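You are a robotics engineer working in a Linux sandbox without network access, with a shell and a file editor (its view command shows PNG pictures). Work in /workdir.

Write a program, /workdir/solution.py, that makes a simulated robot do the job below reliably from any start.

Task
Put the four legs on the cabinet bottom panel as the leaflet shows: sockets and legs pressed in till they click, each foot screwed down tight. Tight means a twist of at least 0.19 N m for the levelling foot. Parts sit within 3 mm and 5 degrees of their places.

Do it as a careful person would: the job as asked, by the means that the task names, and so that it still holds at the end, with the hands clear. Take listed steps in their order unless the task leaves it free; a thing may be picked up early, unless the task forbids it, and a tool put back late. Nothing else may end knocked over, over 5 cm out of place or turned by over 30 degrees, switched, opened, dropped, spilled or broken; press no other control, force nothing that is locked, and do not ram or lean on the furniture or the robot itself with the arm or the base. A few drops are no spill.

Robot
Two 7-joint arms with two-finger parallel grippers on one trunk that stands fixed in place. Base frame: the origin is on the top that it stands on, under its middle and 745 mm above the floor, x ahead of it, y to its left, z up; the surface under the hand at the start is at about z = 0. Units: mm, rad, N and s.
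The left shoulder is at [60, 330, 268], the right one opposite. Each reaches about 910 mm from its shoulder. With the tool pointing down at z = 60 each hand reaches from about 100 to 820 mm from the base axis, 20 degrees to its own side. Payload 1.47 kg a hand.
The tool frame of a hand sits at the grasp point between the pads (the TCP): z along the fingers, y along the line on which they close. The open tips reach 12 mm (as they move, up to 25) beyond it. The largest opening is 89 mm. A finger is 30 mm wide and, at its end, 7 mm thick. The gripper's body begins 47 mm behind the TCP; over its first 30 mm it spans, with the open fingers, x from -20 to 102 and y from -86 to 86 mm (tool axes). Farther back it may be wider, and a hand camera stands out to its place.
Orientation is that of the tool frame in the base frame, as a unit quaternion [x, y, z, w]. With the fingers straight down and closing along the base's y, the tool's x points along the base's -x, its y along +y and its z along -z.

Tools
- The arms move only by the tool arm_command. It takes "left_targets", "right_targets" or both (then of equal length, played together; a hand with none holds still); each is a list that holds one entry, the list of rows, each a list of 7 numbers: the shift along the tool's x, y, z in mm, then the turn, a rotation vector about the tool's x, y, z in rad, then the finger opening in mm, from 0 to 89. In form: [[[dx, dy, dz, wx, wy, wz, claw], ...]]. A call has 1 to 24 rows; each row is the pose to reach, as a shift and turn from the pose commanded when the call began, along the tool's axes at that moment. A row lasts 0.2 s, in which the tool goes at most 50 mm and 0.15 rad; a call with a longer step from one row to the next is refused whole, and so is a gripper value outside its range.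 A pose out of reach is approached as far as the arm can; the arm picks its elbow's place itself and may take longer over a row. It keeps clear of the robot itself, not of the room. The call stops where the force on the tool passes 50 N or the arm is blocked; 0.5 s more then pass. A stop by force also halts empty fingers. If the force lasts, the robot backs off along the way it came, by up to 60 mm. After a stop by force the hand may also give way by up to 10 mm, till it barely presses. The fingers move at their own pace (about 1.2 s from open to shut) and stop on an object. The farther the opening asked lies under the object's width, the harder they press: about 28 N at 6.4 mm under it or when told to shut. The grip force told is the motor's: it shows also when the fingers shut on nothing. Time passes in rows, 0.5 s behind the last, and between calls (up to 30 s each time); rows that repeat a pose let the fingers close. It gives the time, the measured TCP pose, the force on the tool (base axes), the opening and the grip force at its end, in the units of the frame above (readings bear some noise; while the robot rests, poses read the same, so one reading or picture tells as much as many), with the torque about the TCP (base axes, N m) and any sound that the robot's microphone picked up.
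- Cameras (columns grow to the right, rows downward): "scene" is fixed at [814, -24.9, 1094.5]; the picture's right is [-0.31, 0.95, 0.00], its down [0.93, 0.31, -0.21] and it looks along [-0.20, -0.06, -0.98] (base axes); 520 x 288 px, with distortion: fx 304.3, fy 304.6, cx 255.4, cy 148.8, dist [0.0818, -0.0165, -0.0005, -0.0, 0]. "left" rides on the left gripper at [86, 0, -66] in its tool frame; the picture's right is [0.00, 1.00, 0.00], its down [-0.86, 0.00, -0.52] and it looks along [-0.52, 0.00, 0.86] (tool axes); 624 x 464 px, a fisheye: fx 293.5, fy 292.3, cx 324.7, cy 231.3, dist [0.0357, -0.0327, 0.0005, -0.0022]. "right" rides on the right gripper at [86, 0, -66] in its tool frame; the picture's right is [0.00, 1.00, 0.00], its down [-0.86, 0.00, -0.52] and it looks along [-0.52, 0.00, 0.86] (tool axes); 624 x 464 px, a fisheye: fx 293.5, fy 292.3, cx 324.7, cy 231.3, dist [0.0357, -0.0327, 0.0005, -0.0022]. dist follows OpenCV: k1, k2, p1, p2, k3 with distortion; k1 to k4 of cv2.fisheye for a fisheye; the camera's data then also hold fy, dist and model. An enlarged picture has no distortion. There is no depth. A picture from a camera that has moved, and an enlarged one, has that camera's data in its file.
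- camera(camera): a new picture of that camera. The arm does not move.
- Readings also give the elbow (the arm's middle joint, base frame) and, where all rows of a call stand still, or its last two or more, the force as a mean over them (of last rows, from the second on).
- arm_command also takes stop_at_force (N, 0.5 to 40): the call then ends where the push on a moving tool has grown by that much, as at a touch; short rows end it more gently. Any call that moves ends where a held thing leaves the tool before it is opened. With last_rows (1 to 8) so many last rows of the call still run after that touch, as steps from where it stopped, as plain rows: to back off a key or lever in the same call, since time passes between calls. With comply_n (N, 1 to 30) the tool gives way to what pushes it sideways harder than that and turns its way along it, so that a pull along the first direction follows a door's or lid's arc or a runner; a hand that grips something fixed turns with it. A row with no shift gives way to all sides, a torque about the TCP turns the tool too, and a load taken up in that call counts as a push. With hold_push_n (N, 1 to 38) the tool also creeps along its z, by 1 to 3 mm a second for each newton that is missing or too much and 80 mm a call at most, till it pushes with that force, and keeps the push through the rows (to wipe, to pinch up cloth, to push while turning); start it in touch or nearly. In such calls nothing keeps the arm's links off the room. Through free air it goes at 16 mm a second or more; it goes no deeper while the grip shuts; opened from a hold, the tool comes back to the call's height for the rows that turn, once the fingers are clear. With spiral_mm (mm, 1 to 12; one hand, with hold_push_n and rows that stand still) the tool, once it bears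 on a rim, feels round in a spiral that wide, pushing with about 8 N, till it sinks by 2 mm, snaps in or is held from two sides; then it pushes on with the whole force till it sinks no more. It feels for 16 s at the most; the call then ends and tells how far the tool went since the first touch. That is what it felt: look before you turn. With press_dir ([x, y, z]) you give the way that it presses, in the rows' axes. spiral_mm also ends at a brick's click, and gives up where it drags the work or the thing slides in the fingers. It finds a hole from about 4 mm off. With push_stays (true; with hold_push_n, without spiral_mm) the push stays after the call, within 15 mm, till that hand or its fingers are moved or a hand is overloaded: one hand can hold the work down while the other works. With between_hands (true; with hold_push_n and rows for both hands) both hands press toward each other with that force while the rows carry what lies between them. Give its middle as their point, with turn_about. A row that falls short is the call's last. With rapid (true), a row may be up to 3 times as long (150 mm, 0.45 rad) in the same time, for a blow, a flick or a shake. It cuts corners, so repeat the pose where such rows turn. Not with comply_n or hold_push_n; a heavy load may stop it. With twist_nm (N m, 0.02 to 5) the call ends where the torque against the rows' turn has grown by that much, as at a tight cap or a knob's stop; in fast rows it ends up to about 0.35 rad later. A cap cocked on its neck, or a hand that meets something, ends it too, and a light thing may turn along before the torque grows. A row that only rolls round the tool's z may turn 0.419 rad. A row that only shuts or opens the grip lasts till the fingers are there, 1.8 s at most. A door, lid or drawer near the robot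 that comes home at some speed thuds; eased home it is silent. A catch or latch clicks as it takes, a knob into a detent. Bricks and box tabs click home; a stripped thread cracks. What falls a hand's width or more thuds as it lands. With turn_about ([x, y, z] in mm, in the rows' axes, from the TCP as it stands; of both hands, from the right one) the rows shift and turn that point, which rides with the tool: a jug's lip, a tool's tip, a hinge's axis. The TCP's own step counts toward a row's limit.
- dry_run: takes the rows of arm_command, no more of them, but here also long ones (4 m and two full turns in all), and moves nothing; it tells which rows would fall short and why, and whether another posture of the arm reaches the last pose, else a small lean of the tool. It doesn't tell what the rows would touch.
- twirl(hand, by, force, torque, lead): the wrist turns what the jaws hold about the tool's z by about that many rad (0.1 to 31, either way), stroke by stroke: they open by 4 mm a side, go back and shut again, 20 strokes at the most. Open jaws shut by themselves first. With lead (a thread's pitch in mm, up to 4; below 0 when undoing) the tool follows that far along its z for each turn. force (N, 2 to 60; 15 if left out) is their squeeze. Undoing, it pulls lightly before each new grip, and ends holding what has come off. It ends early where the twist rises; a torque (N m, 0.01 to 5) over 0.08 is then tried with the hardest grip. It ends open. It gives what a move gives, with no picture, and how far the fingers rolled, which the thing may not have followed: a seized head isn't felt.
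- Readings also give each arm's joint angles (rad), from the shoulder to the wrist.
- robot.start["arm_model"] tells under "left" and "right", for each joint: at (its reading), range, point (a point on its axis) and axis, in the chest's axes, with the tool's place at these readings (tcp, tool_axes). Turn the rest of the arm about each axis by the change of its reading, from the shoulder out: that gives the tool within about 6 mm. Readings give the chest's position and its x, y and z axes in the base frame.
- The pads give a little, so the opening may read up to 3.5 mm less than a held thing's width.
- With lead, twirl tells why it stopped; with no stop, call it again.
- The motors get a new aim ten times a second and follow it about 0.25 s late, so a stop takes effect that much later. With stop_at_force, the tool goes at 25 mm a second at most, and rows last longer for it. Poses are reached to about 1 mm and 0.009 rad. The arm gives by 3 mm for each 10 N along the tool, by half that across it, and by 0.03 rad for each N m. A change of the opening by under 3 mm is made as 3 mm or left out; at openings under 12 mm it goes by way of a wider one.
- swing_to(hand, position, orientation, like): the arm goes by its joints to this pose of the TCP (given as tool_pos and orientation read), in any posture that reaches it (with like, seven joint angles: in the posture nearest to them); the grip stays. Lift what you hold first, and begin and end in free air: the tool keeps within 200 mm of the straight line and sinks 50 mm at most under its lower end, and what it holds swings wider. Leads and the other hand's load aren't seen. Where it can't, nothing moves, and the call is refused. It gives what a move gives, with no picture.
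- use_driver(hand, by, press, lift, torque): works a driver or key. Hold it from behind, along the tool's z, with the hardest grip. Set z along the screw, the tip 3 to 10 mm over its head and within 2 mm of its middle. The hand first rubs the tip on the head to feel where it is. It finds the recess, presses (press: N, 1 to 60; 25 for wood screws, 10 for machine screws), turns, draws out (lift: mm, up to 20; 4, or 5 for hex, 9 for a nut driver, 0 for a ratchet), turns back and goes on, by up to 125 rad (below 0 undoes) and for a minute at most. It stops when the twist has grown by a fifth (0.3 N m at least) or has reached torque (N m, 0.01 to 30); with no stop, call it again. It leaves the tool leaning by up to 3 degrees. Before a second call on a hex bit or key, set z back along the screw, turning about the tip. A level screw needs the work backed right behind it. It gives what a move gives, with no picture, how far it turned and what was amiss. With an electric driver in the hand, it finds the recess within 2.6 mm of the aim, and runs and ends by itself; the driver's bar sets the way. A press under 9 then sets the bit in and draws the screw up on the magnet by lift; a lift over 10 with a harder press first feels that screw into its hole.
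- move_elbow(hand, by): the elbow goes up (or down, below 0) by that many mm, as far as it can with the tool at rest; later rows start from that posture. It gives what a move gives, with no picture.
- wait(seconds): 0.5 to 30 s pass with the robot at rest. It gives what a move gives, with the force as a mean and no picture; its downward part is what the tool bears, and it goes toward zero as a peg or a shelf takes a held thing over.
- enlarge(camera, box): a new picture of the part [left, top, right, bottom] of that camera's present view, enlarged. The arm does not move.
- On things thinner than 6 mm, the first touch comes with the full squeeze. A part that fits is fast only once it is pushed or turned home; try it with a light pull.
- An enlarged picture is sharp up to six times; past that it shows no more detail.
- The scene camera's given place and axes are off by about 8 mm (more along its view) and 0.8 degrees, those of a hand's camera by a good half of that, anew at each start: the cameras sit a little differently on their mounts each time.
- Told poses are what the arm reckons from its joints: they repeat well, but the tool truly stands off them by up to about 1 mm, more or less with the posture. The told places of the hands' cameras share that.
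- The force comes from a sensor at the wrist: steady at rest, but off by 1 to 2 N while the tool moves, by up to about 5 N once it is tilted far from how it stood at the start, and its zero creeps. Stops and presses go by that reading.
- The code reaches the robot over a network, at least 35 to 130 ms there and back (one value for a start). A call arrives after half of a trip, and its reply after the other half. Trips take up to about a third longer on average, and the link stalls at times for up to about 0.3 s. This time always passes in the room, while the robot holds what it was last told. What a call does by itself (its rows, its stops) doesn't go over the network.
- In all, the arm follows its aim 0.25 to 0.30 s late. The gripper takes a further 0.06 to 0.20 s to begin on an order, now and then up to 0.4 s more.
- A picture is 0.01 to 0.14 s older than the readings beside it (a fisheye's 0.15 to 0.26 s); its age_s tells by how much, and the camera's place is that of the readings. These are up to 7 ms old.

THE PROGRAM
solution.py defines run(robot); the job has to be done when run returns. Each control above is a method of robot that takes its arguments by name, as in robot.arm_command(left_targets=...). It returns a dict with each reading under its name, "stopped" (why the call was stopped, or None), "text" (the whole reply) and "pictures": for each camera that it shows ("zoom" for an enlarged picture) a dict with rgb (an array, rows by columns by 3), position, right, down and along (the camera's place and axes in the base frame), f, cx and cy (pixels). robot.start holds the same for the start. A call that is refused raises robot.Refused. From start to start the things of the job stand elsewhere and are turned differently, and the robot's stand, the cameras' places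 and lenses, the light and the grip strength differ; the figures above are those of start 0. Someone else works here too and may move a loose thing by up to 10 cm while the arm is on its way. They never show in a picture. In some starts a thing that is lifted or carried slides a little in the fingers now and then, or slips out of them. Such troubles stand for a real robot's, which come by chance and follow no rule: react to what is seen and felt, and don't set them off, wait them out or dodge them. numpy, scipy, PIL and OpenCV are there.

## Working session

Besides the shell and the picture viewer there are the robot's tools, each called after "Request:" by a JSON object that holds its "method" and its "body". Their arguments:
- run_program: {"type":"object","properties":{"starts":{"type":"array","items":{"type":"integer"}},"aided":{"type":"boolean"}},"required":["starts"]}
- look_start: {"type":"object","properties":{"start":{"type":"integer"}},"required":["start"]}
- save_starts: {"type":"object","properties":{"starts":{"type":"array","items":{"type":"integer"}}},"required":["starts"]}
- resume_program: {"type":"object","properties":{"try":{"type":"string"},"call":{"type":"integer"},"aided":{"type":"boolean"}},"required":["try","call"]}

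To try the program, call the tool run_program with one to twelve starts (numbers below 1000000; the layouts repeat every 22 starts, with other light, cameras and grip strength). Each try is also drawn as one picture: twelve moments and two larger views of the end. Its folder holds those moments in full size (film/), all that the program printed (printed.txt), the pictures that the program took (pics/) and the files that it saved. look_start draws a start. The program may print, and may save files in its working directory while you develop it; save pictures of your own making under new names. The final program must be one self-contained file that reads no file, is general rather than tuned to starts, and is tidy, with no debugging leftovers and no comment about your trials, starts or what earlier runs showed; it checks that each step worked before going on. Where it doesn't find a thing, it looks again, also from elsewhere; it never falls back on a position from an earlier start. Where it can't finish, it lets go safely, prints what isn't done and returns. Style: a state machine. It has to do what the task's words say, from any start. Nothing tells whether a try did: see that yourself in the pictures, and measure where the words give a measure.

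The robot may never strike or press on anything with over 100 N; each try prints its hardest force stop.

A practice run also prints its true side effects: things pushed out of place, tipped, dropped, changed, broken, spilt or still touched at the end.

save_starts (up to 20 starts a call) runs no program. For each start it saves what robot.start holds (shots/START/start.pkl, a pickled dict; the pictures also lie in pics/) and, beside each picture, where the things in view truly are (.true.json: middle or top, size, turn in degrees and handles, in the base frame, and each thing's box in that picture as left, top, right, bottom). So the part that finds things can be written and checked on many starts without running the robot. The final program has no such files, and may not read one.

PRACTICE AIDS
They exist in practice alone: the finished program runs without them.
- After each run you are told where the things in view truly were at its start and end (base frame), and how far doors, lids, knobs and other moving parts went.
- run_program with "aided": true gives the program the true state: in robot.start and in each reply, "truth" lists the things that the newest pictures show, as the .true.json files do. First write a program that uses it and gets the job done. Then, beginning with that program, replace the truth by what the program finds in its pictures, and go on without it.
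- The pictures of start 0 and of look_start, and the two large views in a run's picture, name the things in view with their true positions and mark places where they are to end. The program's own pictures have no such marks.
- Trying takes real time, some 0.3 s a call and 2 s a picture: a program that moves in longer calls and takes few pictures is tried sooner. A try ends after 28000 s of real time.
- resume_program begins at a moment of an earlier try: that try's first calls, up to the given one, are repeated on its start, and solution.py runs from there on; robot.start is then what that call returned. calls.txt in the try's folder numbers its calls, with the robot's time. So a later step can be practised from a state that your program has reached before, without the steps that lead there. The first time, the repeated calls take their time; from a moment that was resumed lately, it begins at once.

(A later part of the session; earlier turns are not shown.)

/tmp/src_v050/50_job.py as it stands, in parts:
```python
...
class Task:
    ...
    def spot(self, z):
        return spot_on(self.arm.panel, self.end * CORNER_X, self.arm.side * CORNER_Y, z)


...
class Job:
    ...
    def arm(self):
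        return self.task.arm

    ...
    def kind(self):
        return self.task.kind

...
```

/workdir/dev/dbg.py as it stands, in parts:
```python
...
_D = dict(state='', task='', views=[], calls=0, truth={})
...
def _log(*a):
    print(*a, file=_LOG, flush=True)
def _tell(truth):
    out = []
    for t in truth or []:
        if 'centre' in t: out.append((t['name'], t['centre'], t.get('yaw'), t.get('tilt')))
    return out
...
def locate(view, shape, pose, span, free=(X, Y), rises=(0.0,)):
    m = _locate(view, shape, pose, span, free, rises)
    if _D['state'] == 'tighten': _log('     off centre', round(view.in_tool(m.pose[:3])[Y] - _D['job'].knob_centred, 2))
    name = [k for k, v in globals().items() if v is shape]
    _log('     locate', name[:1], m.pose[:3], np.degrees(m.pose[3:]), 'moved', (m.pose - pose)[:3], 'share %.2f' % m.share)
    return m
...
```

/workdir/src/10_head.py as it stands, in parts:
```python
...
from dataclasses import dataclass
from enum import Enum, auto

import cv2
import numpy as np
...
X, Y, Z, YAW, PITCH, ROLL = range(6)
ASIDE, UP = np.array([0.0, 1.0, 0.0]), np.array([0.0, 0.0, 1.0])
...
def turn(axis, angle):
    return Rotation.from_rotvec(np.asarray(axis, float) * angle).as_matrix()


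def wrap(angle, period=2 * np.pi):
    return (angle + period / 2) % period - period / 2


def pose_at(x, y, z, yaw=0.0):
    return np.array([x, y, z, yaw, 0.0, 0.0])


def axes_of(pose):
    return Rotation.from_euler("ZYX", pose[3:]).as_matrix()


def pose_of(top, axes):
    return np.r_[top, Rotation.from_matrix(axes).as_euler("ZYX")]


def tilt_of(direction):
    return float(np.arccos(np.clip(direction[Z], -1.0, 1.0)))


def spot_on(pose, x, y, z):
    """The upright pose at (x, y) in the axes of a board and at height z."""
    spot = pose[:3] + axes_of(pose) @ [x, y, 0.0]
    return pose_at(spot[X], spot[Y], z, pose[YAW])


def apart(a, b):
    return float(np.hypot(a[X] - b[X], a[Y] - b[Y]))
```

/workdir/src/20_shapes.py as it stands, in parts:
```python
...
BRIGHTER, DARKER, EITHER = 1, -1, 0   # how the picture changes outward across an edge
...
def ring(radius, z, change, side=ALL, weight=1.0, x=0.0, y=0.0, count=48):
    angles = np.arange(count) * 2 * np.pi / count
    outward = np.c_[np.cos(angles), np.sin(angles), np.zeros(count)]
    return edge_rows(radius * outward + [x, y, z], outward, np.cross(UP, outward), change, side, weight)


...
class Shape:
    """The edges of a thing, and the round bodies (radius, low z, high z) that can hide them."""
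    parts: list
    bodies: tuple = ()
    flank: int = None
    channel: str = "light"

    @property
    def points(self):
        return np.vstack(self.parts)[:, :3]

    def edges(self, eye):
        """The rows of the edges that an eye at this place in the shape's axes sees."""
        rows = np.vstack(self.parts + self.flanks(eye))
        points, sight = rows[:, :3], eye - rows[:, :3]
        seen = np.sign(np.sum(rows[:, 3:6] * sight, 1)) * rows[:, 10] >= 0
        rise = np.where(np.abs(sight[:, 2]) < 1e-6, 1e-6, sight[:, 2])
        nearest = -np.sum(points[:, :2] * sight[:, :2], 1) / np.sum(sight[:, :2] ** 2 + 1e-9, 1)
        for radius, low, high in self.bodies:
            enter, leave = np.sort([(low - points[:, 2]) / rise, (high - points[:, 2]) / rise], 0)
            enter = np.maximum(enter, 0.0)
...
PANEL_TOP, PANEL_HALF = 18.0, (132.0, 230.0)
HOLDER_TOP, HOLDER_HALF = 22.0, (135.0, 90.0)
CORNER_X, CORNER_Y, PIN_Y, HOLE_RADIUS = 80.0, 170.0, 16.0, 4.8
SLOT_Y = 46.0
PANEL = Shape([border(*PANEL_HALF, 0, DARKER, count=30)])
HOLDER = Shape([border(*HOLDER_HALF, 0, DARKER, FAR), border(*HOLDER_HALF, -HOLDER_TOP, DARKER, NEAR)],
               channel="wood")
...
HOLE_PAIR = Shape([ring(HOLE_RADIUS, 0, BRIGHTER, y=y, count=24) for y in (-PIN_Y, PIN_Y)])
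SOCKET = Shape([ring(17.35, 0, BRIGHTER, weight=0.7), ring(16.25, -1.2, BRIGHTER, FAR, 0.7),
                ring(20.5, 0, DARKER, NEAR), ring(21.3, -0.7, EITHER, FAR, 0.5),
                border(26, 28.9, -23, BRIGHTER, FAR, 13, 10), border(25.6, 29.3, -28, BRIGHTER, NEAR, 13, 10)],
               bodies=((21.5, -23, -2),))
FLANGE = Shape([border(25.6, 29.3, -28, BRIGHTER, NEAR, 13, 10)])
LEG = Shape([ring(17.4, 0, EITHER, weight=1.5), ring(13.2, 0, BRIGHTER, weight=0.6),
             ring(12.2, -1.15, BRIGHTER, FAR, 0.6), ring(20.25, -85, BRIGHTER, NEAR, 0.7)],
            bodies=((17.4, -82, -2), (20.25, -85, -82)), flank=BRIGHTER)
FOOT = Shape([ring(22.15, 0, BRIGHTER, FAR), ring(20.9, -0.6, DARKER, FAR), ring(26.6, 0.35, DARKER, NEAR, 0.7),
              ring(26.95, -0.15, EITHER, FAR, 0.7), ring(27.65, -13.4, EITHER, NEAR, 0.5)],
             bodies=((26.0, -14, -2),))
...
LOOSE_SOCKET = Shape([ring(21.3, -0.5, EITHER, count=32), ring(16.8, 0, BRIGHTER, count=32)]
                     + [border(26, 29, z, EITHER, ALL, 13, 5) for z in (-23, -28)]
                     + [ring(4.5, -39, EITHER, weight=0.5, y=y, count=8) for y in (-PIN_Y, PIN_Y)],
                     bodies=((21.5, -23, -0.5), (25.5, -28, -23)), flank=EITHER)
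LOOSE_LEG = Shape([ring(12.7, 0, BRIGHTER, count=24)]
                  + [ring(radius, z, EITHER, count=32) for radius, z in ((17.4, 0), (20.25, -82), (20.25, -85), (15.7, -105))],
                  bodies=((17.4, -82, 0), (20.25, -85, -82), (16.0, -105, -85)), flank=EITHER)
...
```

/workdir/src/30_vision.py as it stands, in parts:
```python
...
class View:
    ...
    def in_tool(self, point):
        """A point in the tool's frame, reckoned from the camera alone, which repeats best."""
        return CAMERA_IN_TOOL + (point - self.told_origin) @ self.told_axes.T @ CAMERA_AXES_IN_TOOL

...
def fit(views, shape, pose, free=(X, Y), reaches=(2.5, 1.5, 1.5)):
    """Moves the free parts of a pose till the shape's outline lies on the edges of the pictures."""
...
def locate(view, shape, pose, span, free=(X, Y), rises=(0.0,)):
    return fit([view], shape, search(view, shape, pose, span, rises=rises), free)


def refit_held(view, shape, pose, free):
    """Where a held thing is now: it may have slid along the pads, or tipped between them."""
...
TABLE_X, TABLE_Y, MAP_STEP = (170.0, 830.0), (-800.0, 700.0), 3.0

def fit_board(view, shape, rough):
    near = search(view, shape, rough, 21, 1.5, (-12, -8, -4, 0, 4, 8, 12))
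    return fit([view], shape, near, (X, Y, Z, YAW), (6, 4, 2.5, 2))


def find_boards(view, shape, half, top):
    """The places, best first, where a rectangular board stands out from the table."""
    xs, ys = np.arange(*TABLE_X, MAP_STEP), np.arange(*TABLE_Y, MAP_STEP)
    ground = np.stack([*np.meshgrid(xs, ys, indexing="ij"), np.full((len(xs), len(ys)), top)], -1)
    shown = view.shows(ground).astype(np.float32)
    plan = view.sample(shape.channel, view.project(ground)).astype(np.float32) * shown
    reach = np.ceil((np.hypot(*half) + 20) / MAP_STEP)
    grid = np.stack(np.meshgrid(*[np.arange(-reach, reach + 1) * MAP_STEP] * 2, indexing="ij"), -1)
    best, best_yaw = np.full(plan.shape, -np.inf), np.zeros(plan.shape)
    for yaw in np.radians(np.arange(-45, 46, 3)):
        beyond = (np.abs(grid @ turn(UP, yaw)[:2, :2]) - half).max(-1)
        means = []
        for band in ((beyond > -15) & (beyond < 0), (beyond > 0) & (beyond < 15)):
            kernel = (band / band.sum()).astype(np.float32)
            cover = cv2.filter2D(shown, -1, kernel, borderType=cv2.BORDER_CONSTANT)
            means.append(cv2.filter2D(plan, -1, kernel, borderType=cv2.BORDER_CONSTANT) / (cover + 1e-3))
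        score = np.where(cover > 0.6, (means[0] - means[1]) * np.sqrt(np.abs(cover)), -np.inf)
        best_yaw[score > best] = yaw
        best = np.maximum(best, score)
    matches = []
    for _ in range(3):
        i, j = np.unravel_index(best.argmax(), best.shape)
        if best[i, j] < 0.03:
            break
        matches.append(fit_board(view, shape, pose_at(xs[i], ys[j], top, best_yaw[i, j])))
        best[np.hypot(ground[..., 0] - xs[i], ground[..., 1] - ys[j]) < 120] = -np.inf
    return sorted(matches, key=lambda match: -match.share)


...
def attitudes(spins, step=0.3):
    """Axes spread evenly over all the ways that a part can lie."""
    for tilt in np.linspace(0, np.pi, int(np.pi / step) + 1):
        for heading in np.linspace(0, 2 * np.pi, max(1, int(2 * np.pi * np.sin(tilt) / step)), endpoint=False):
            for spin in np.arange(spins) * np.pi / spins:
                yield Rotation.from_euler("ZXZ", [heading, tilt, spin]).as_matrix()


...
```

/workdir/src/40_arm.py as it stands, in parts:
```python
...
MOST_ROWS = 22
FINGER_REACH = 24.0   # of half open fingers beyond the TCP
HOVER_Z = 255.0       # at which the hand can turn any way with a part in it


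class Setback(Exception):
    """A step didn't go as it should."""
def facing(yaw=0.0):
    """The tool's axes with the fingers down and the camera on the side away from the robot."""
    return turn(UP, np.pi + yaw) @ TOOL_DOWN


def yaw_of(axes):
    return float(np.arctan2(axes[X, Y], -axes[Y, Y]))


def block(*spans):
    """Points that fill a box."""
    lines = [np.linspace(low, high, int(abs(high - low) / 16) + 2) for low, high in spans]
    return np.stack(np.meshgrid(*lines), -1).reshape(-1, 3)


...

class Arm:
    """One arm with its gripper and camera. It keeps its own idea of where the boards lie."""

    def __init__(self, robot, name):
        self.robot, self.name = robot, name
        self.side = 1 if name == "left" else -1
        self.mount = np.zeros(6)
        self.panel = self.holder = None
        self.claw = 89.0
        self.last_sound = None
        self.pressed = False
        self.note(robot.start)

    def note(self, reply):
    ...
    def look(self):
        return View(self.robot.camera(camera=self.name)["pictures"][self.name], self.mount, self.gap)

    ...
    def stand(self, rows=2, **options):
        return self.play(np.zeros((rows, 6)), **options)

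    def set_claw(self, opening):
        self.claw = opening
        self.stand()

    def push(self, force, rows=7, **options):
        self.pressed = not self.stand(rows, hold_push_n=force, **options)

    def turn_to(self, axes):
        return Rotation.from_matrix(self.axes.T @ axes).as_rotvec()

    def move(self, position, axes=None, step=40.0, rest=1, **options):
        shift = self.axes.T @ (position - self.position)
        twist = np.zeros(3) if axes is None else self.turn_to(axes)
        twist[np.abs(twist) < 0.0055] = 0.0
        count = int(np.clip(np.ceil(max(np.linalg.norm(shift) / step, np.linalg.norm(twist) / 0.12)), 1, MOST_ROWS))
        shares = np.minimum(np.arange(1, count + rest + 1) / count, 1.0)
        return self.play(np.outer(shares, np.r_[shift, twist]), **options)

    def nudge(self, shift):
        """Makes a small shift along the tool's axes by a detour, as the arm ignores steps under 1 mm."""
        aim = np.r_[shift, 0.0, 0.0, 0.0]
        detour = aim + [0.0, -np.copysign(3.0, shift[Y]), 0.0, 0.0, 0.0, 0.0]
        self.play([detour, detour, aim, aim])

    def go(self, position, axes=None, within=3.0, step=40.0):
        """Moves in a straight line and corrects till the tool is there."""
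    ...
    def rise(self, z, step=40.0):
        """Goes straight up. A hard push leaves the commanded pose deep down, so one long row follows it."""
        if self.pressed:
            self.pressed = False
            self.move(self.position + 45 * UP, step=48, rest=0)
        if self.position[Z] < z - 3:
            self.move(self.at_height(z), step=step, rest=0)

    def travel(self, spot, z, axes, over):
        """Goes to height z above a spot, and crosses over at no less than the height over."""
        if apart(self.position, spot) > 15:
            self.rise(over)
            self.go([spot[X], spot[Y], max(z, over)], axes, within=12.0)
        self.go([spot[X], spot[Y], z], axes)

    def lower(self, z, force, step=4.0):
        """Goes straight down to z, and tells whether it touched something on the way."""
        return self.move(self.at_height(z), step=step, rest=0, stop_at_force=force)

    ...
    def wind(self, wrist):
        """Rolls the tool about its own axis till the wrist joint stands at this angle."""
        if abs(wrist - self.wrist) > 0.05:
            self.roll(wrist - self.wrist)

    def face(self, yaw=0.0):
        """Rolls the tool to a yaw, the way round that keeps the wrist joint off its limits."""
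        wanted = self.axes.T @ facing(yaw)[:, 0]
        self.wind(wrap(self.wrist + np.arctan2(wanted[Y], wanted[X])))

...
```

```bash
cd /workdir; cp -r src /tmp/src_v052; python3 - <<'EOF'
import re
def sub(path, old, new, count=1):
    s=open(path).read()
    assert s.count(old)>=1, (path, old)
    open(path,'w').write(s.replace(old,new,count))

sub('src/10_head.py','from enum import Enum, auto\n','from enum import Enum, auto\nfrom itertools import product\n')
s=open('src/20_shapes.py').read()
i=s.index('LOOSE_LEG =')
s=s[:i]+'''LOOSE_LEG = Shape([ring(17.4, 0, EITHER, count=32), ring(12.7, 0, BRIGHTER, count=24), ring(20.25, -82, EITHER, count=32),
                   ring(20.25, -85, EITHER, count=32), ring(15.7, -105, EITHER, count=32)],
                  bodies=((17.4, -82, 0), (20.25, -85, -82), (16.0, -105, -85)), flank=EITHER)
LOOSE_FOOT = Shape([ring(27.3, -0.3, EITHER), ring(21.5, 0, EITHER, weight=0.5, count=24), ring(27.6, -13.6, EITHER),
                    ring(11.5, -42.5, EITHER, count=24)],
                   bodies=((27.3, -13.6, -0.3), (11.8, -42.5, -18)), flank=EITHER)


'''
open('src/20_shapes.py','w').write(s)
sub('src/30_vision.py','for spin in np.arange(spins) * np.pi / spins:','for spin in 0.1 + np.arange(spins) * np.pi / spins:')

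s=open('src/40_arm.py').read()
i=s.index('def block('); j=s.index('class Arm:')
geometry=s[i:j]
s=s[:i]+s[j:]
s=s.replace('''HOVER_Z = 255.0       # at which the hand can turn any way with a part in it
''','''HOVER_Z = 255.0       # at which the hand can turn any way with a part in it
SHOULDER_X, SHOULDER_Y, HIGH_REACH = 60.0, 330.0, 620.0
''')
s=s.replace('''        self.panel = self.holder = None
''','''        self.panel = self.holder = None
        self.jaw_middle = 0.0   # along the tool's y, as the camera sees it
''')
s=s.replace('''    @property
    def clicked(self):''','''    @property
    def holding(self):
        return self.claw == 0 and self.gap > 20

    @property
    def clicked(self):''')
i=s.index('    def face(self')
s=s[:i]+'''    def wrist_for(self, yaw):
        """The angle of the wrist joint, within its limits, that gives the upright tool this yaw."""
        wanted = self.axes.T @ facing(yaw)[:, X]
        return wrap(self.wrist + np.arctan2(wanted[Y], wanted[X]))

    def face(self, yaw=0.0):
        self.wind(self.wrist_for(yaw))

    def straighten(self):
        """Goes up out of the way, and sets the tool upright and facing ahead."""
        self.rise(HOVER_Z, step=25)
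        self.go(self.position, facing(yaw_of(self.axes)), within=12.0)
        self.face()

    def within_reach(self, spot):
        """The place nearest to a spot over which the hand can stand high."""
        shoulder = np.array([SHOULDER_X, self.side * SHOULDER_Y])
        return shoulder + (spot[:2] - shoulder) * min(1.0, HIGH_REACH / apart(spot, shoulder))

    def can_reach(self, position, axes):
        """Whether the arm can turn the upright tool to these axes, and then bring it to the position."""
        roll, twist = self.wrist_for(yaw_of(axes)) - self.wrist, self.turn_to(axes)
        shifts = np.outer([0, 0, 0, 1], self.axes.T @ (position - self.position))
        rows = np.c_[shifts, [UP * roll / 2, UP * roll, twist, twist], np.full(4, self.claw)]
        return "every row is in reach" in self.robot.dry_run(**{f"{self.name}_targets": [rows.tolist()]})["text"]

    def lean_over(self, spot, ways):
        """Goes high over a spot, and turns the tool for the first of the ways (position, axes) that it can reach."""
        self.straighten()
        self.go([*self.within_reach(spot), HOVER_Z], within=12.0)
        for position, axes in ways[:60]:
            if self.can_reach(position, axes):
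                self.face(yaw_of(axes))
                self.go(self.position, axes, within=12.0)
                return position, axes
        raise Setback("the hand can't get at it")


'''
open('src/40_arm.py','w').write(s)
open('/tmp/geometry.txt','w').write(geometry)
EOF
cat > src/45_parts.py <<'EOF'
# ---------------------------------------------------------------- holding

@dataclass(frozen=True, eq=False)
class Kind:
    name: str
    shape: Shape
    length: float
    width: float        # between the fingers
    slot_x: float       # where its two slots lie along a holder
    stored_top: float   # the height of its top in a holder
    fitted_top: float   # and on the panel
    grip_rise: float    # of the TCP over its top
    seat: Shape         # what takes it
    seat_top: float
    aim_z: float        # of the TCP, so that the camera sees the seat past it
    loose: Shape
    grips: tuple        # for a fallen one: height along it, width there, least height for the fingers
    free: tuple = (X, Y)   # what a picture tells of its pose


SOCKETS = Kind("socket", SOCKET, length=39.0, width=42.8, slot_x=95.0, stored_top=50.0, fitted_top=46.0,
               grip_rise=3.0, seat=HOLE_PAIR, seat_top=PANEL_TOP, aim_z=130.0, loose=LOOSE_SOCKET,
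               grips=((-10, 43, -22), (-25, 60, -np.inf)), free=(X, Y, YAW))
LEGS = Kind("leg", LEG, length=105.0, width=34.7, slot_x=-95.0, stored_top=111.0, fitted_top=131.0,
            grip_rise=-11.0, seat=SOCKET, seat_top=46.0, aim_z=240.0, loose=LOOSE_LEG,
            grips=((-40, 35, -81), (-20, 35, -81), (-55, 41, -np.inf)))
FEET = Kind("foot", FOOT, length=42.5, width=55.3, slot_x=0.0, stored_top=48.5, fitted_top=150.25,
            grip_rise=0.5, seat=LEG, seat_top=131.0, aim_z=215.0, loose=LOOSE_FOOT,
            grips=((-7, 56, -np.inf),))


@dataclass
class Hold:
    """Where a part's top lies in the tool's frame, its axes there, and how far off the camera sees it."""
    offset: np.ndarray
    axes: np.ndarray
    bias: np.ndarray
    askew: bool = False   # the part has to be gripped anew before it can be fitted

    @classmethod
    def of(cls, arm, pose, seen, askew=False):
        return cls(arm.axes.T @ (pose[:3] - arm.position), arm.axes.T @ axes_of(pose),
                   arm.axes.T @ (seen[:3] - pose[:3]), askew)

    def pose(self, arm):
        return pose_of(arm.position + arm.axes @ self.offset, arm.axes @ self.axes)

    def follow(self, arm, view, kind):
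        """Takes the hold anew from a picture, and tells whether the part has slid in the fingers."""
        if not arm.holding:
            raise Setback("it has slipped out of the fingers")
        before = self.pose(arm) + np.r_[arm.axes @ self.bias, 0, 0, 0]
        match = refit_held(view, kind.shape, before, kind.free)
        if match.share < 0.5:
            return False
        self.offset = arm.axes.T @ (match.pose[:3] - arm.position) - self.bias
        self.axes = arm.axes.T @ axes_of(match.pose)
        self.askew = tilt_of(-self.axes[:, Z]) > 0.1
        return apart(match.pose, before) > 0.7 or np.abs(match.pose - before)[YAW:].max() > 0.02

    def tool_for(self, pose):
        axes = axes_of(pose) @ self.axes.T
        return pose[:3] - axes @ self.offset, axes


def block(*spans):
    """Points that fill a box."""
    lines = [np.linspace(low, high, int(abs(high - low) / 16) + 2) for low, high in spans]
    return np.stack(np.meshgrid(*lines), -1).reshape(-1, 3)


def hand_points(opening):
    """Points that fill the fingers, the gripper's body, the camera and the wrist, in the tool's frame."""
    half = opening / 2
    finger = np.vstack([block((-15, 15), (half, half + 9), (0, FINGER_REACH)),
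                        block((-15, 15), (half, half + 18), (-20, 0)),
                        block((-18, 18), (half, half + 40), (-PALM, -20))])
    return np.vstack([finger, finger * [1, -1, 1], block((-22, 22), (-86, 86), (-77, -PALM)),
                      block((22, 102), (-30, 30), (-120, -PALM)), block((-45, 45), (-45, 45), (-200, -77)),
                      block((-70, 70), (-70, 70), (-300, -200))])


LEAFLET_X, LEAFLET_SLOPE = 340.0, 2.75   # the room for the leaflet, which leans back toward the robot


class Terrain:
    """How high the things (shape, pose) stand at each place of the table."""

    def __init__(self, things):
        ground = table_grid(0.0)
        self.heights = np.clip((LEAFLET_X - ground[..., X]) * LEAFLET_SLOPE, 0.0, 300.0)
        for shape, pose in things:
            beyond = np.abs((ground - pose[:3]) @ axes_of(pose)) - np.abs(shape.points).max(0)
            self.heights = np.maximum(self.heights, pose[Z] * (beyond[..., :2].max(-1) < 3))

    def clears(self, points):
        cells = (points[:, :2] - [TABLE_X[0], TABLE_Y[0]]) / MAP_STEP
        return (points[:, Z] > ndimage.map_coordinates(self.heights, cells.T, order=0, mode="nearest") + 1).all()


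MOST_LEAN = 1.05
APPROACH = 45.0   # along the fingers, to and from a part
YAWS = np.radians(np.arange(-180, 180, 15))


def grips_along(kind):
    """The ways (opening, TCP, bend) to grip a part, in its own frame. With no bend the fingers point down it."""
    for (height, width, floor), bend in product(kind.grips, np.radians(np.arange(-170, 180, 10))):
        along = (facing() @ turn(ASIDE, bend))[:, Z]
        for short in (0, 5, 10, 15, 20):
            tcp = height * UP - short * along
            lowest = tcp[Z] + min(FINGER_REACH * along[Z], -PALM * along[Z]) - 15 * abs(along[X])
            if lowest > floor and ((kind.loose.points - tcp) @ along).min() > 3 - PALM:
                yield width + 16.0, tcp, bend


def ways_to_pick(kind, pose, terrain):
    """The opening and the tool's poses, best first, in which it can take a fallen part and turn it upright."""
    ways = []
    for opening, tcp, bend in grips_along(kind):
        hand = hand_points(opening)
        stands = abs(bend) < MOST_LEAN and (tcp[Z] + hand @ (facing() @ turn(ASIDE, bend))[Z]).min() > 3 - kind.length
        for spin in YAWS:
            spun = axes_of(pose) @ turn(UP, spin)
            position, axes = pose[:3] + spun @ tcp, spun @ facing() @ turn(ASIDE, bend)
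            lean, points = tilt_of(-axes[:, Z]), position + hand @ axes.T
            if lean < MOST_LEAN and terrain.clears(points) and terrain.clears(points - APPROACH * axes[:, Z]):
                ways.append((lean ** 2 + bend ** 2 + 2 * (not stands), position, axes, opening))
    return [way[1:] for way in sorted(ways, key=lambda way: way[0])]
EOF
```

```text
(no output)
```

```bash
cd /workdir; python3 - <<'EOF'
def sub(path, old, new, count=1):
    s=open(path).read()
    assert s.count(old)>=1, (path, old)
    open(path,'w').write(s.replace(old,new,count))
p='src/45_parts.py'
s=open(p).read()
i=s.index('MOST_LEAN =')
s=s[:i]+'''MOST_LEAN = 1.05
APPROACH = 45.0   # along the fingers, to and from a part
YAWS, BENDS = np.radians(np.arange(-180, 180, 15)), np.radians(np.arange(-170, 180, 10))


def best_first(ways):
    return [(position, axes) for _, position, axes in sorted(ways, key=lambda way: way[0])]


def grips_along(kind, along):
    """Where fingers that point this way can grip a part, in its own frame, and how far short of a full grip."""
    for (height, floor), short in product(kind.grips, (0, 5, 10, 15, 20)):
        tcp = height * UP - short * along
        lowest = tcp[Z] + min(FINGER_REACH * along[Z], -PALM * along[Z]) - 15 * abs(along[X])
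        if lowest > floor and ((kind.loose.points - tcp) @ along).min() > 3 - PALM:
            yield tcp, short


def ways_to_pick(kind, pose, terrain):
    """The tool's poses, best first, in which it can take a fallen part and then turn it upright."""
    hand, ways = hand_points(kind.opening), []
    for bend in BENDS:
        bent = facing() @ turn(ASIDE, bend)
        grips = []
        for tcp, short in grips_along(kind, bent[:, Z]):
            stands = abs(bend) < MOST_LEAN and (tcp[Z] + hand @ bent[Z]).min() > 3 - kind.length
            grips.append((bend ** 2 + 0.02 * short + 2 * (not stands), tcp))
        for spin in YAWS:
            spun = axes_of(pose) @ turn(UP, spin)
            axes = spun @ bent
            lean = tilt_of(-axes[:, Z])
            for cost, tcp in sorted(grips, key=lambda grip: grip[0]) if lean < MOST_LEAN else ():
                position = pose[:3] + spun @ tcp
                if all(terrain.clears(position + (hand - back * UP) @ axes.T) for back in (0, APPROACH)):
                    ways.append((cost + lean ** 2 + 0.03 * abs(yaw_of(axes)), position, axes))
                    break
    return best_first(ways)


def ways_to_set_down(kind, hold, spot, terrain):
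    """The tool's poses, best first, in which a held part stands at a spot on the panel as upright as can be."""
    bend = np.arctan2(hold.axes[X, Z], -hold.axes[Z, Z])
    hand, part, ways = hand_points(kind.opening), hold.offset + kind.loose.points @ hold.axes.T, []
    for lean, yaw in product(np.clip(bend, -MOST_LEAN, MOST_LEAN) * np.linspace(1, 0, 5), YAWS):
        axes = facing(yaw) @ turn(ASIDE, lean)
        points = part @ axes.T
        position = np.r_[spot[:2] - points[:, :2].mean(0), PANEL_TOP - points[:, Z].min()]
        if terrain.clears(position + 3 * UP + hand @ axes.T):
            ways.append((abs(bend - lean) + 0.01 * abs(yaw), position, axes))
    return best_first(ways)


'''
s=s.replace('''    grips: tuple        # for a fallen one: height along it, width there, least height for the fingers
''','''    opening: float      # of the fingers round a fallen one
    grips: tuple        # for a fallen one: the height along it, and the least height that the fingers may reach
''')
s=s.replace("grips=((-10, 43, -22), (-25, 60, -np.inf)), free","opening=72.0, grips=((-10, -22), (-25, -np.inf)), free")
s=s.replace("grips=((-40, 35, -81), (-20, 35, -81), (-55, 41, -np.inf)))","opening=55.0, grips=((-40, -81), (-20, -81), (-55, -np.inf)))")
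s=s.replace("grips=((-7, 56, -np.inf),))","opening=71.0, grips=((-7, -np.inf),))")
open(p,'w').write(s)
sub('src/40_arm.py','''FINGER_REACH = 24.0   # of half open fingers beyond the TCP
''','''FINGER_REACH = 24.0   # of half open fingers beyond the TCP
PALM = 47.0           # behind the TCP
''')
sub('src/30_vision.py','''def fit_board(view''','''def table_grid(z):
    xs, ys = np.meshgrid(np.arange(*TABLE_X, MAP_STEP), np.arange(*TABLE_Y, MAP_STEP), indexing="ij")
    return np.stack([xs, ys, np.full(xs.shape, z)], -1)


def fit_board(view''')
sub('src/30_vision.py','''    xs, ys = np.arange(*TABLE_X, MAP_STEP), np.arange(*TABLE_Y, MAP_STEP)
    ground = np.stack([*np.meshgrid(xs, ys, indexing="ij"), np.full((len(xs), len(ys)), top)], -1)
''','''    ground = table_grid(top)
''')
sub('src/30_vision.py','''        i, j = np.unravel_index(best.argmax(), best.shape)
        if best[i, j] < 0.03:
            break
        matches.append(fit_board(view, shape, pose_at(xs[i], ys[j], top, best_yaw[i, j])))
        best[np.hypot(ground[..., 0] - xs[i], ground[..., 1] - ys[j]) < 120] = -np.inf
''','''        peak = np.unravel_index(best.argmax(), best.shape)
        if best[peak] < 0.03:
            break
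        matches.append(fit_board(view, shape, pose_at(*ground[peak], best_yaw[peak])))
        best[np.linalg.norm(ground - ground[peak], axis=-1) < 120] = -np.inf
''')
s=open('src/30_vision.py').read().rstrip('\n')+'\n\n\n'
open('src/30_vision.py','w').write(s)
s=open('src/40_arm.py').read().lstrip('\n')
open('src/40_arm.py','w').write(s)
EOF
cat > src/50_job.py <<'EOF'
# ---------------------------------------------------------------- the job

OPEN = 76.0
LOOKOUT_Z, CLEAR_Z = 300.0, 200.0
HOLDER_Y = 350.0                   # from the panel's middle
BOTH_REACH = 110.0                 # in y, either way
THREAD, THREAD_PITCH = 9.0, 3.0
TIGHT = 0.25                       # N m
SWEEP = 2.35                       # of the wrist joint either way
MOST_VISITS = 12                   # to one state for one part


@dataclass(eq=False)
class Task:
    kind: Kind
    arm: Arm
    end: int   # of the panel: 1 is the far one, -1 the near one
    placed: bool = False   # it has entered its seat
    fast: bool = False     # it clicked, or it is tight
    done: bool = False
    last_seen: np.ndarray = None
    knob_down: float = None   # the height of the TCP with the finger tips on a foot that is screwed home

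    def __str__(self):
        return f"the {'far' if self.end > 0 else 'near'} {self.arm.name} {self.kind.name}"

    def spot(self, z):
        return spot_on(self.arm.panel, self.end * CORNER_X, self.arm.side * CORNER_Y, z)

    def slot(self):
        return spot_on(self.arm.holder, self.kind.slot_x, -self.end * self.arm.side * SLOT_Y, self.kind.stored_top)

    def whereabouts(self):
        return self.spot(self.kind.fitted_top) if self.done else self.slot()


class State(Enum):
    CALIBRATE = auto()
    PLAN = auto()
    FIND = auto()
    GRIP = auto()
    AIM = auto()
    ALIGN = auto()
    PRESS_SOCKET = auto()
    PRESS_LEG = auto()
    SET_FOOT = auto()
    SCREW = auto()
    TIGHTEN = auto()
    VERIFY = auto()
    RECOVER = auto()
    SEARCH = auto()
    INSPECT = auto()
    PICK_UP = auto()
    SET_DOWN = auto()
    GIVE_UP = auto()
    PARK = auto()
    END = auto()


FITTING = {SOCKETS: State.PRESS_SOCKET, LEGS: State.PRESS_LEG, FEET: State.SET_FOOT}
AFTER_SETBACK = {State.CALIBRATE: State.CALIBRATE, State.GIVE_UP: State.PARK, State.PARK: State.END}


class Job:
    """The state machine. Each state is the method of that name, and returns the next state."""

    def __init__(self, robot):
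        self.arms = [Arm(robot, name) for name in ("left", "right")]
        self.tasks = [Task(kind, arm, end) for kind in (SOCKETS, LEGS, FEET) for arm in self.arms for end in (1, -1)]
        self.task = self.tasks[0]
        self.arm = self.task.arm   # the one at work
        self.part = self.seat = self.hold = None
        self.strips, self.leads = [], []   # where to look for a lost part

    @property
    def kind(self):
        return self.task.kind

    def run(self):
        state, visits = State.CALIBRATE, Counter()
        while state is not State.END:
            visits[self.task, state] += 1
            if visits[self.task, state] > MOST_VISITS:
                state = State.GIVE_UP
            try:
                state = getattr(self, state.name.lower())()
            except Setback as setback:
                print(f"At {self.task}: {setback}")
                state = AFTER_SETBACK.get(state, State.RECOVER)

    # -------- finding the boards

    def seek(self, arm, shape, half, top, ys):
        for y in ys:
            arm.travel(arm.within_reach(np.array([485.0, y])), LOOKOUT_Z, facing(), LOOKOUT_Z)
            for match in find_boards(arm.look(), shape, half, top):
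                if match.share > 0.68 and abs(match.pose[Y] - y) < 200:
                    return match.pose
        raise Setback("a board isn't to be seen")

    def seek_panel(self, arm):
        y = -75.0 if arm.panel is None else arm.panel[Y]
        arm.panel = self.seek(arm, PANEL, PANEL_HALF, PANEL_TOP, y + arm.side * np.array([60.0, 150.0, -40.0]))

    def seek_holder(self, arm):
        ys = arm.panel[Y] + arm.side * (HOLDER_Y + np.array([0.0, 90.0, -90.0]))
        arm.holder = self.seek(arm, HOLDER, HOLDER_HALF, HOLDER_TOP, ys)

    def stand_by(self, arm):
        y = -75.0 if arm.panel is None else arm.panel[Y]
        arm.travel([485.0, y + arm.side * HOLDER_Y], LOOKOUT_Z, facing(), LOOKOUT_Z)

    def hand_over(self, arm):
        if arm is not self.arm:
            self.stand_by(self.arm)
            self.arm = arm

    def calibrate(self):
        for arm in self.arms:
            arm.face()
            self.stand_by(arm)
        for arm in (arm for arm in self.arms if arm.holder is None):
            self.seek_panel(arm)
            views = []
            for z in (200.0, 130.0):
                arm.travel(spot_on(arm.panel, 0.0, arm.side * (300 - z), z), z, facing(), CLEAR_Z)
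                views.append(arm.look())
            arm.travel(spot_on(arm.panel, 0.0, arm.side * CORNER_Y, 0.0), 260.0, facing(), 260.0)
            for wrist in SWEEP * np.array([-1, -1 / 3, 1 / 3, 1]):
                arm.wind(wrist)
                arm.stand()
                views.append(arm.look())
            arm.face()
            result = calibrate(views, arm.panel)
            if result is None:
                raise Setback("the pictures of the panel don't agree")
            arm.mount, arm.panel = result
            self.seek_holder(arm)
        return State.PLAN

    def plan(self):
        waiting = [task for task in self.tasks if not task.done]
        if not waiting:
            return State.PARK
        self.task = waiting[0]
        self.seat, self.task.last_seen = self.task.spot(self.kind.seat_top), self.task.slot()
        return State.FIND

    # -------- fetching a part

    def look_down_on(self, guess, span=7, **options):
        self.hand_over(self.task.arm)
        self.arm.travel(guess, guess[Z] + 75, facing(guess[YAW]), CLEAR_Z)
        return locate(self.arm.look(), self.kind.shape, guess, span, **{"free": self.kind.free, **options})

    def find(self):
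        self.task.arm.claw = OPEN
        match = self.look_down_on(self.task.slot())
        if match.share < 0.55:
            self.seek_holder(self.arm)
            match = self.look_down_on(self.task.slot())
        if match.share < 0.55:
            return self.begin_search()
        self.part = match.pose
        return State.GRIP

    def grip(self):
        arm, kind, part = self.arm, self.kind, self.part
        arm.claw = OPEN
        arm.go(part[:3] + (FINGER_REACH + 10) * UP, facing(part[YAW]), within=1.0)
        if arm.lower(part[Z] + kind.grip_rise, 6):
            raise Setback("the fingers met something")
        arm.go(part[:3] + kind.grip_rise * UP, within=0.7)
        match = locate(arm.look(), kind.shape, part, 5, (*kind.free, Z))
        if match.share < 0.45 or apart(match.pose, part) > 4:
            raise Setback("it has gone")
        arm.set_claw(0.0)
        if abs(arm.gap - kind.width) > 3:
            raise Setback("the grip failed")
        self.hold = Hold.of(arm, part, match.pose)
        if self.task.placed:
            return FITTING[kind]
        arm.rise(arm.position[Z] + 30, step=10)
        return State.AIM

    def aim(self):
        arm, kind = self.arm, self.kind
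        guess = self.task.spot(kind.seat_top)
        arm.travel(guess, kind.aim_z, facing(guess[YAW]), max(kind.aim_z, 170.0))
        view = arm.look()
        self.hold.follow(arm, view, kind)
        if self.hold.askew:
            return State.SET_DOWN
        match = locate(view, kind.seat, guess, 7, kind.free)
        if match.share < (0.7 if kind is SOCKETS else 0.45):
            self.seek_panel(arm)
            return State.AIM
        self.seat = match.pose
        arm.panel[:2] += (match.pose - guess)[:2]
        return State.ALIGN

    def align(self):
        arm, kind = self.arm, self.kind
        arm.go(*self.hold.tool_for(self.seat + np.r_[(kind.length + 7) * UP, 0, 0, 0]), within=0.5)
        view = arm.look()
        if kind is not SOCKETS and not self.over_socket(view):
            return State.AIM
        slid = self.hold.follow(arm, view, kind)
        return State.SET_DOWN if self.hold.askew else State.ALIGN if slid else FITTING[kind]

    def over_socket(self, view):
        """Whether the socket under a held leg or foot still stands where it stood."""
        socket = pose_at(*self.seat[:2], SOCKETS.fitted_top, self.arm.panel[YAW])
        match = locate(view, FLANGE, socket, 3)
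        return match.share > 0.8 and apart(match.pose, socket) < 4

    # -------- fitting it

    def over_home(self):
        """How far the held part's top stands above where it is to end."""
        return self.hold.pose(self.arm)[Z] - self.kind.fitted_top

    def let_go(self):
        self.arm.set_claw(self.kind.width + 20)
        self.hold = None

    def enter(self, rim):
        """Lowers the held part into its seat, and feels round for it if it stays on the rim."""
        arm = self.arm
        arm.last_sound = None
        if self.task.placed:
            return
        if not arm.lower(arm.position[Z] - self.over_home() - 2, 4, step=2):
            raise Setback("nothing takes it")
        if self.over_home() > rim:
            arm.push(8, rows=5, comply_n=1.5)
        if self.over_home() > rim:
            arm.push(22, spiral_mm=3)
        if self.over_home() > rim and not arm.clicked:
            raise Setback("it doesn't go in")
        self.task.placed = True

    def press_socket(self):
        self.enter(rim=9.0)
        for force in (16, 28, 37):
            if not self.arm.clicked:
                self.arm.push(force, comply_n=1.5)
        self.task.fast = self.arm.clicked
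        self.let_go()
        return State.VERIFY

    def press_leg(self):
        self.enter(rim=10.0)
        if not self.arm.clicked:
            self.arm.push(23, rows=10)
        if not self.arm.clicked:
            self.arm.push(32, comply_n=1.5)
        self.task.fast = self.arm.clicked
        self.let_go()
        return State.VERIFY

    def set_foot(self):
        """Lets the foot go with its stud in the leg, short of the thread, where the grip could lever the leg out."""
        arm = self.arm
        for _ in range(3):
            arm.lower(arm.position[Z] - self.over_home() + THREAD + 4, 2.5, step=1.5)
            if self.over_home() < THREAD + 10.5:
                break
        else:
            raise Setback("its stud doesn't go in")
        view = arm.look()
        if not self.over_socket(view):
            raise Setback("nothing takes it")
        arm.jaw_middle = view.in_tool(fit([view], FOOT, self.hold.pose(arm), (X, Y, Z)).pose[:3])[Y]
        self.part = self.seat[:2] - self.hold.offset[Y] * arm.axes[:2, Y]
        self.let_go()
        return State.SCREW

    def touch_knob(self, highest, lowest):
        """Sets the finger tips on the knob from above, and tells the force that was read in free air."""
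        arm = self.arm
        arm.go([*self.part[:2], highest + 4.5], within=0.8)
        in_air = arm.force[Z]
        if not arm.lower(lowest - 3, 1.5, step=1):
            raise Setback("the knob isn't there")
        return in_air

    def screw(self):
        """Runs the foot down with the finger tips on its top: a grip from the sides could lever the leg out."""
        arm, task = self.arm, self.task
        task.placed = True
        lowest = task.knob_down or self.kind.fitted_top + THREAD + FINGER_REACH
        highest = lowest + 10
        arm.rise(highest + 6)
        arm.claw = 38.0
        for _ in range(14):
            arm.wind(-SWEEP)
            in_air = self.touch_knob(highest, lowest)
            task.knob_down = task.knob_down or min(arm.position[Z], lowest + 2) - THREAD
            needed = (arm.position[Z] - task.knob_down) / THREAD_PITCH * 2 * np.pi / 0.75 + 0.3
            arm.roll(np.clip(needed, 0.8, 2 * SWEEP), hold_push_n=max(2.6 + in_air, 1.0))
            highest = lowest = arm.position[Z]
            arm.rise(highest + 7, step=4)
            if needed < 2 * SWEEP:
                return State.TIGHTEN
        raise Setback("it doesn't go down")

    def straddle_knob(self):
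        """Brings the open fingers down beside the knob, both equally far from it."""
        arm = self.arm
        knob = pose_at(*self.seat[:2], self.kind.fitted_top)
        arm.claw = 68.0
        arm.face(self.seat[YAW])
        arm.go([*self.part[:2], knob[Z] + FINGER_REACH + 6], facing(self.seat[YAW]), within=1.0)
        if arm.lower(knob[Z] - 1, 3):
            raise Setback("the fingers met something")
        arm.stand()
        for _ in range(10):
            view = arm.look()
            match = locate(view, FOOT, knob, 3, (X, Y, Z))
            if match.share < 0.5:
                raise Setback("the knob isn't there")
            miss = arm.axes.T @ (match.pose[:3] - arm.position)
            miss[Y:] = view.in_tool(match.pose[:3])[Y] - arm.jaw_middle, 0.0
            if abs(miss[Y]) < 0.2 and abs(miss[X]) < 1.5:
                return
            arm.nudge(miss * [0.6, 0.8, 0.0])

    def tighten(self):
        arm = self.arm
        self.straddle_knob()
        slack, unseated = arm.twist, arm.popped
        for opening in (60.0, 57.0, 0.0):
            arm.set_claw(opening)
        if unseated:
            arm.push(23, comply_n=1.5)
        for _ in range(16):
            if arm.popped or arm.twist - slack > TIGHT:
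                break
            arm.roll(0.05)
        self.task.fast = arm.twist - slack > TIGHT
        slipped = arm.popped
        self.let_go()
        arm.rise(self.kind.fitted_top + FINGER_REACH + 8, step=25)
        if slipped or arm.popped:
            return State.TIGHTEN
        return State.VERIFY if self.task.fast else State.SCREW

    def verify(self):
        arm, kind, task = self.arm, self.kind, self.task
        arm.rise(kind.fitted_top + 60, step=25)
        arm.face(self.seat[YAW])
        home = pose_at(*self.seat[:2], kind.fitted_top, self.seat[YAW])
        options = {"free": (*kind.free, Z), "rises": (0.0, 4.0, 8.0)}
        match = self.look_down_on(home, 4, **options)
        if match.share < 0.5:
            self.seek_panel(arm)
            self.seat, home = task.spot(kind.seat_top), task.spot(kind.fitted_top)
            match = self.look_down_on(home, **options)
        if match.share < 0.5 and task.fast:
            raise Setback("it isn't to be seen in its place")
        if match.share < 0.5:
            task.placed, task.last_seen = False, home
            return self.begin_search()
        if task.fast and not arm.popped and np.linalg.norm(match.pose[:3] - home[:3]) < 6:
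            task.done = True
            return State.PLAN
        self.part = match.pose
        return State.SCREW if kind is FEET else State.GRIP

    # -------- when things go wrong

    def recover(self):
        arm, task = self.arm, self.task
        if self.hold and arm.holding and not task.placed:
            arm.rise(self.kind.aim_z, step=20)
            return State.SET_DOWN if self.hold.askew else State.AIM
        if self.hold:
            self.hold, task.last_seen = None, arm.position
        at_seat = task.placed or arm is task.arm and apart(arm.position, self.seat) < 20
        self.withdraw()
        return State.VERIFY if at_seat else State.FIND

    def withdraw(self):
        """Opens the fingers just clear of what is between them, and takes the hand up and away."""
        arm = self.arm
        arm.set_claw(min(max(arm.claw, arm.gap + 16), 89.0))
        if tilt_of(-arm.axes[:, Z]) > 0.2:
            arm.move(arm.position - APPROACH * arm.axes[:, Z], step=15)
        arm.straighten()
        arm.set_claw(OPEN)

    def spare_spot(self):
        """The free middle of the panel, or as near to it as both hands get."""
        panel = self.task.arm.panel
        return pose_at(panel[X], np.clip(panel[Y], -BOTH_REACH, BOTH_REACH), PANEL_TOP)

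    def other_parts(self):
        return [(task.kind.loose, task.whereabouts()) for task in self.tasks if task is not self.task]

    def terrain(self):
        return Terrain([(PANEL, self.arm.panel)] + [(HOLDER, arm.holder) for arm in self.arms] + self.other_parts())

    def begin_search(self):
        ys = self.task.last_seen[Y] + self.task.arm.side * np.array([-50.0, -250.0, 150.0, -450.0, 350.0, -650.0])
        self.strips, self.leads = [y for y in ys if abs(y) < 650], []
        return State.SEARCH

    def look_round(self, spot, z, spots, span):
        """Looks at a spot from three sides, with the hand that is nearer to it, and tells how the part might lie."""
        own = self.task.arm
        beyond = own.side * (spot[Y] - self.spare_spot()[Y]) < -40
        self.hand_over(next(arm for arm in self.arms if (arm is not own) == beyond))
        arm, views = self.arm, []
        arm.claw = OPEN
        for dx, dy in ((-60, 0), (40, 80), (40, -80)):
            arm.travel(arm.within_reach(np.array([max(spot[X] + dx, 410.0), spot[Y] + dy])), z, facing(), z)
            views.append(arm.look())
        return find_loose(views, self.kind.loose, 6 if YAW in self.kind.free else 1, spots, span, self.other_parts())

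    def search(self):
        """Looks over the next strip of the table for the lost part."""
        if not self.strips:
            return State.GIVE_UP
        y = self.strips.pop(0)
        tiles = [np.array([x, y + dy]) for x in (370.0, 470.0, 570.0, 670.0) for dy in (-50.0, 50.0)]
        for match in self.look_round([520.0, y], LOOKOUT_Z, tiles, 50):
            middle = match.pose[:3] - self.kind.length / 2 * axes_of(match.pose)[:, Z]
            if match.share > 0.42 and len(self.leads) < 2 and all(apart(middle, lead) > 30 for lead in self.leads):
                self.leads.append(middle)
        return State.INSPECT if self.leads else State.SEARCH

    def inspect(self):
        """Looks closely where the lost part may lie."""
        lead = self.leads.pop(0)
        match = self.look_round(lead, 185.0, [lead], 25)[0]
        if match.share < 0.55:
            return State.INSPECT if self.leads else State.SEARCH
        self.part = self.task.last_seen = match.pose
        if tilt_of(axes_of(match.pose)[:, Z]) < 0.12 and apart(match.pose, self.spare_spot()) < 30:
            yaw = wrap(match.pose[YAW], np.pi) if YAW in self.kind.free else 0.0
            match = self.look_down_on(pose_at(*match.pose[:2], PANEL_TOP + self.kind.length, yaw))
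            if match.share > 0.55:
                self.part = match.pose
                return State.GRIP
        return State.PICK_UP

    def pick_up(self):
        """Takes a fallen part as it lies."""
        arm = self.arm
        arm.claw = self.kind.opening
        position, axes = arm.lean_over(self.part, ways_to_pick(self.kind, self.part, self.terrain()))
        before = position - APPROACH * axes[:, Z]
        arm.go([*before[:2], HOVER_Z], within=8.0)
        arm.go(before, axes, within=1.0, step=25)
        arm.move(position, step=3, stop_at_force=5)
        if np.linalg.norm(arm.position - position) > 8:
            raise Setback("the fingers met something")
        arm.set_claw(0.0)
        if not arm.holding:
            raise Setback("the grip failed")
        self.hold = Hold.of(arm, self.part, self.part, askew=True)
        arm.rise(arm.position[Z] + 30, step=10)
        return State.SET_DOWN

    def set_down(self):
        """Stands the held part on the panel to be gripped anew, or lays it there if it can't be turned so far."""
        arm, spot = self.arm, self.spare_spot()
        position, axes = arm.lean_over(spot, ways_to_set_down(self.kind, self.hold, spot, self.terrain()))
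        if not arm.holding:
            raise Setback("it has slipped out of the fingers")
        arm.go([*position[:2], HOVER_Z], within=8.0)
        arm.go(position + 16 * UP, axes, step=25)
        arm.lower(position[Z] - 8, 3, step=1.2)
        self.hold, self.task.last_seen = None, spot
        self.withdraw()
        self.begin_search()
        self.leads = [spot]
        return State.INSPECT

    # -------- the end

    def give_up(self):
        print("Not done:", ", ".join(str(task) for task in self.tasks if not task.done))
        if self.hold and self.arm.holding and not self.task.placed:
            self.set_down()
        else:
            self.withdraw()
        return State.PARK

    def park(self):
        for arm in self.arms:
            self.stand_by(arm)
        return State.END


def run(robot):
    Job(robot).run()
EOF
sed -i "s/_D\['job'\].knob_centred/_D['job'].arm.jaw_middle/" dev/dbg.py
cat >> dev/dbg.py <<'EOF'
_fl = find_loose
def find_loose(views, shape, spins, spots, span, known):
    ms = _fl(views, shape, spins, spots, span, known)
    L = -shape.points[:, Z].min(); shown = []
    for m in ms:
        mid = m.pose[:3] - axes_of(m.pose)[:, Z] * L / 2
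        if len(shown) < 3 and all(apart(mid, o) > 30 for o in shown):
            shown.append(mid); _log('     loose', mid, 'tilt %.0f yaw %.0f share %.2f ev %.0f' % (np.degrees(tilt_of(axes_of(m.pose)[:, Z])), np.degrees(m.pose[YAW]), m.share, m.evidence))
    job = _D['job']
    near = lambda t: min(apart(t[1], p) for s, p in job.other_parts() if s is shape) > 8
    _log('     truly', [t for t in _tell(_D['reply'].get('truth')) if job.kind.name == t[0].split()[-1] and near(t)])
    return ms
_lo = Arm.lean_over
def _lean_over(self, spot, ways):
    p, a = _lo(self, spot, ways)
    _log('     way', [i for i, w in enumerate(ways) if w[0] is p], 'of', len(ways), p, 'yaw %.0f lean %.0f' % (np.degrees(yaw_of(a)), np.degrees(tilt_of(-a[:, Z])) * np.sign(a[Z, X])))
    return p, a
Arm.lean_over = _lean_over
EOF
cat > dev/drop.py <<'EOF'


# practice only: lets some parts go on their way to the panel, once each
_dropped = set()
_aim = Job.aim
def _aim_drop(self):
    arm, task, kind = self.arm, self.task, self.kind
    rng = _D.setdefault('rng', np.random.default_rng(int(abs(arm.robot.start['left_tool_pos'][0]) * 10)))
    if task not in _dropped:
        _dropped.add(task)
        if rng.random() < DROP[kind.name]:
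            goal = task.spot(0)[:3]; z = max(kind.aim_z, 170.); arm.rise(z); goal[Z] = z
            shift = arm.axes.T @ (goal - arm.position); n = int(np.ceil(np.linalg.norm(shift) / 40)); k = rng.integers(0, n)
            rows = [[*map(float, shift * min(1, (i + 1) / n)), 0., 0., 0., 0. if i < k else kind.width + 8] for i in range(min(n + 2, k + 3))]
            arm.note(arm.robot.arm_command(**{arm.name + '_targets': [rows]})); arm.claw = kind.width + 8
            _log('DROPPED', task, k, n); print('dropped', task, '#', _D['calls'])
            raise Setback('dropped on purpose')
    return _aim(self)
Job.aim = _aim_drop
DROP = dict(socket=0.5, leg=0.3, foot=0.4)
EOF
dev/build.sh dev/drop.py; awk 'length>120' src/*.py; cat dev/vt.py | head -30
```

```text
LOOSE_LEG = Shape([ring(17.4, 0, EITHER, count=32), ring(12.7, 0, BRIGHTER, count=24), ring(20.25, -82, EITHER, count=32),
    down, right = np.gradient(view.channels["light"]) / view.channels["glow"] * (1 - cv2.dilate(hidden, np.ones((7, 7))))
        moves = [np.clip(np.round((view.project(middle + shifts) - view.project(middle) + MOST_SHIFT) / 2), 0, MOST_SHIFT)
                score += np.tensordot(rows[:, 11], window[direction % DIRECTIONS, v, u], 1)[tuple(move.T[::-1].astype(int))]
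import sys,glob,json,pickle,time; sys.path.insert(0,'/workdir/dev')
from util import load
exec(''.join(open(f).read() for f in sorted(glob.glob('/workdir/src/[123]*.py'))))
np.set_printoptions(precision=2,suppress=True,linewidth=200)
def truth(f):
    t=json.load(open(f[:-4]+'.true.json'))
    return t if isinstance(t,list) else t.get('things',t)
def draw(view,items,box=None,k=1):
    im=view.rgb.astype(np.uint8)[:,:,::-1].copy()
    im=cv2.resize(im,None,fx=k,fy=k,interpolation=cv2.INTER_CUBIC)
    for shape,pose in items:
        rows,pts,nr,_=view.outline(shape,pose)
        for u in view.project(pts): cv2.circle(im,tuple(np.round(((u+.5)*k-.5)*16).astype(int)),12,(0,0,255),-1,cv2.LINE_AA,4)
    return im
def crop(view,shape,pose,size=360,gam=.7):
    rows,pts,nr,_=view.outline(shape,pose)
    if len(pts)==0: return np.zeros((size,size,3),np.uint8)
    u=view.project(pts); c=(u.min(0)+u.max(0))/2; w=np.ptp(u,axis=0).max()*.5+10; k=size/2/w
    M=np.array([[k,0,size/2-k*c[0]],[0,k,size/2-k*c[1]]])
    im=cv2.warpAffine((255*(view.rgb/255)**gam).astype(np.uint8)[:,:,::-1],M,(size,size),flags=cv2.INTER_CUBIC)
    for p in u: cv2.circle(im,tuple(np.round((M@[*p,1])*16).astype(int)),14,(0,0,255),-1,cv2.LINE_AA,4)
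    return im
def sheet(ims,cols,out='/tmp/m.png'):
    while len(ims)%cols: ims.append(np.zeros_like(ims[0]))
    cv2.imwrite(out,np.vstack([np.hstack(ims[i:i+cols]) for i in range(0,len(ims),cols)]))
import os
def views(run):
    M=pickle.load(open(f'/workdir/runs/{run}/views.pkl','rb'))
    fs=sorted([f for f in glob.glob(f'/workdir/runs/{run}/pics/*.png') if not os.path.basename(f).startswith('000') and 'scene' not in f and 'zoom' not in f],key=lambda f:int(os.path.basename(f).split('_')[0]))
    fs=fs[len(fs)-len(M):] if len(fs)>len(M)+1 else fs
```

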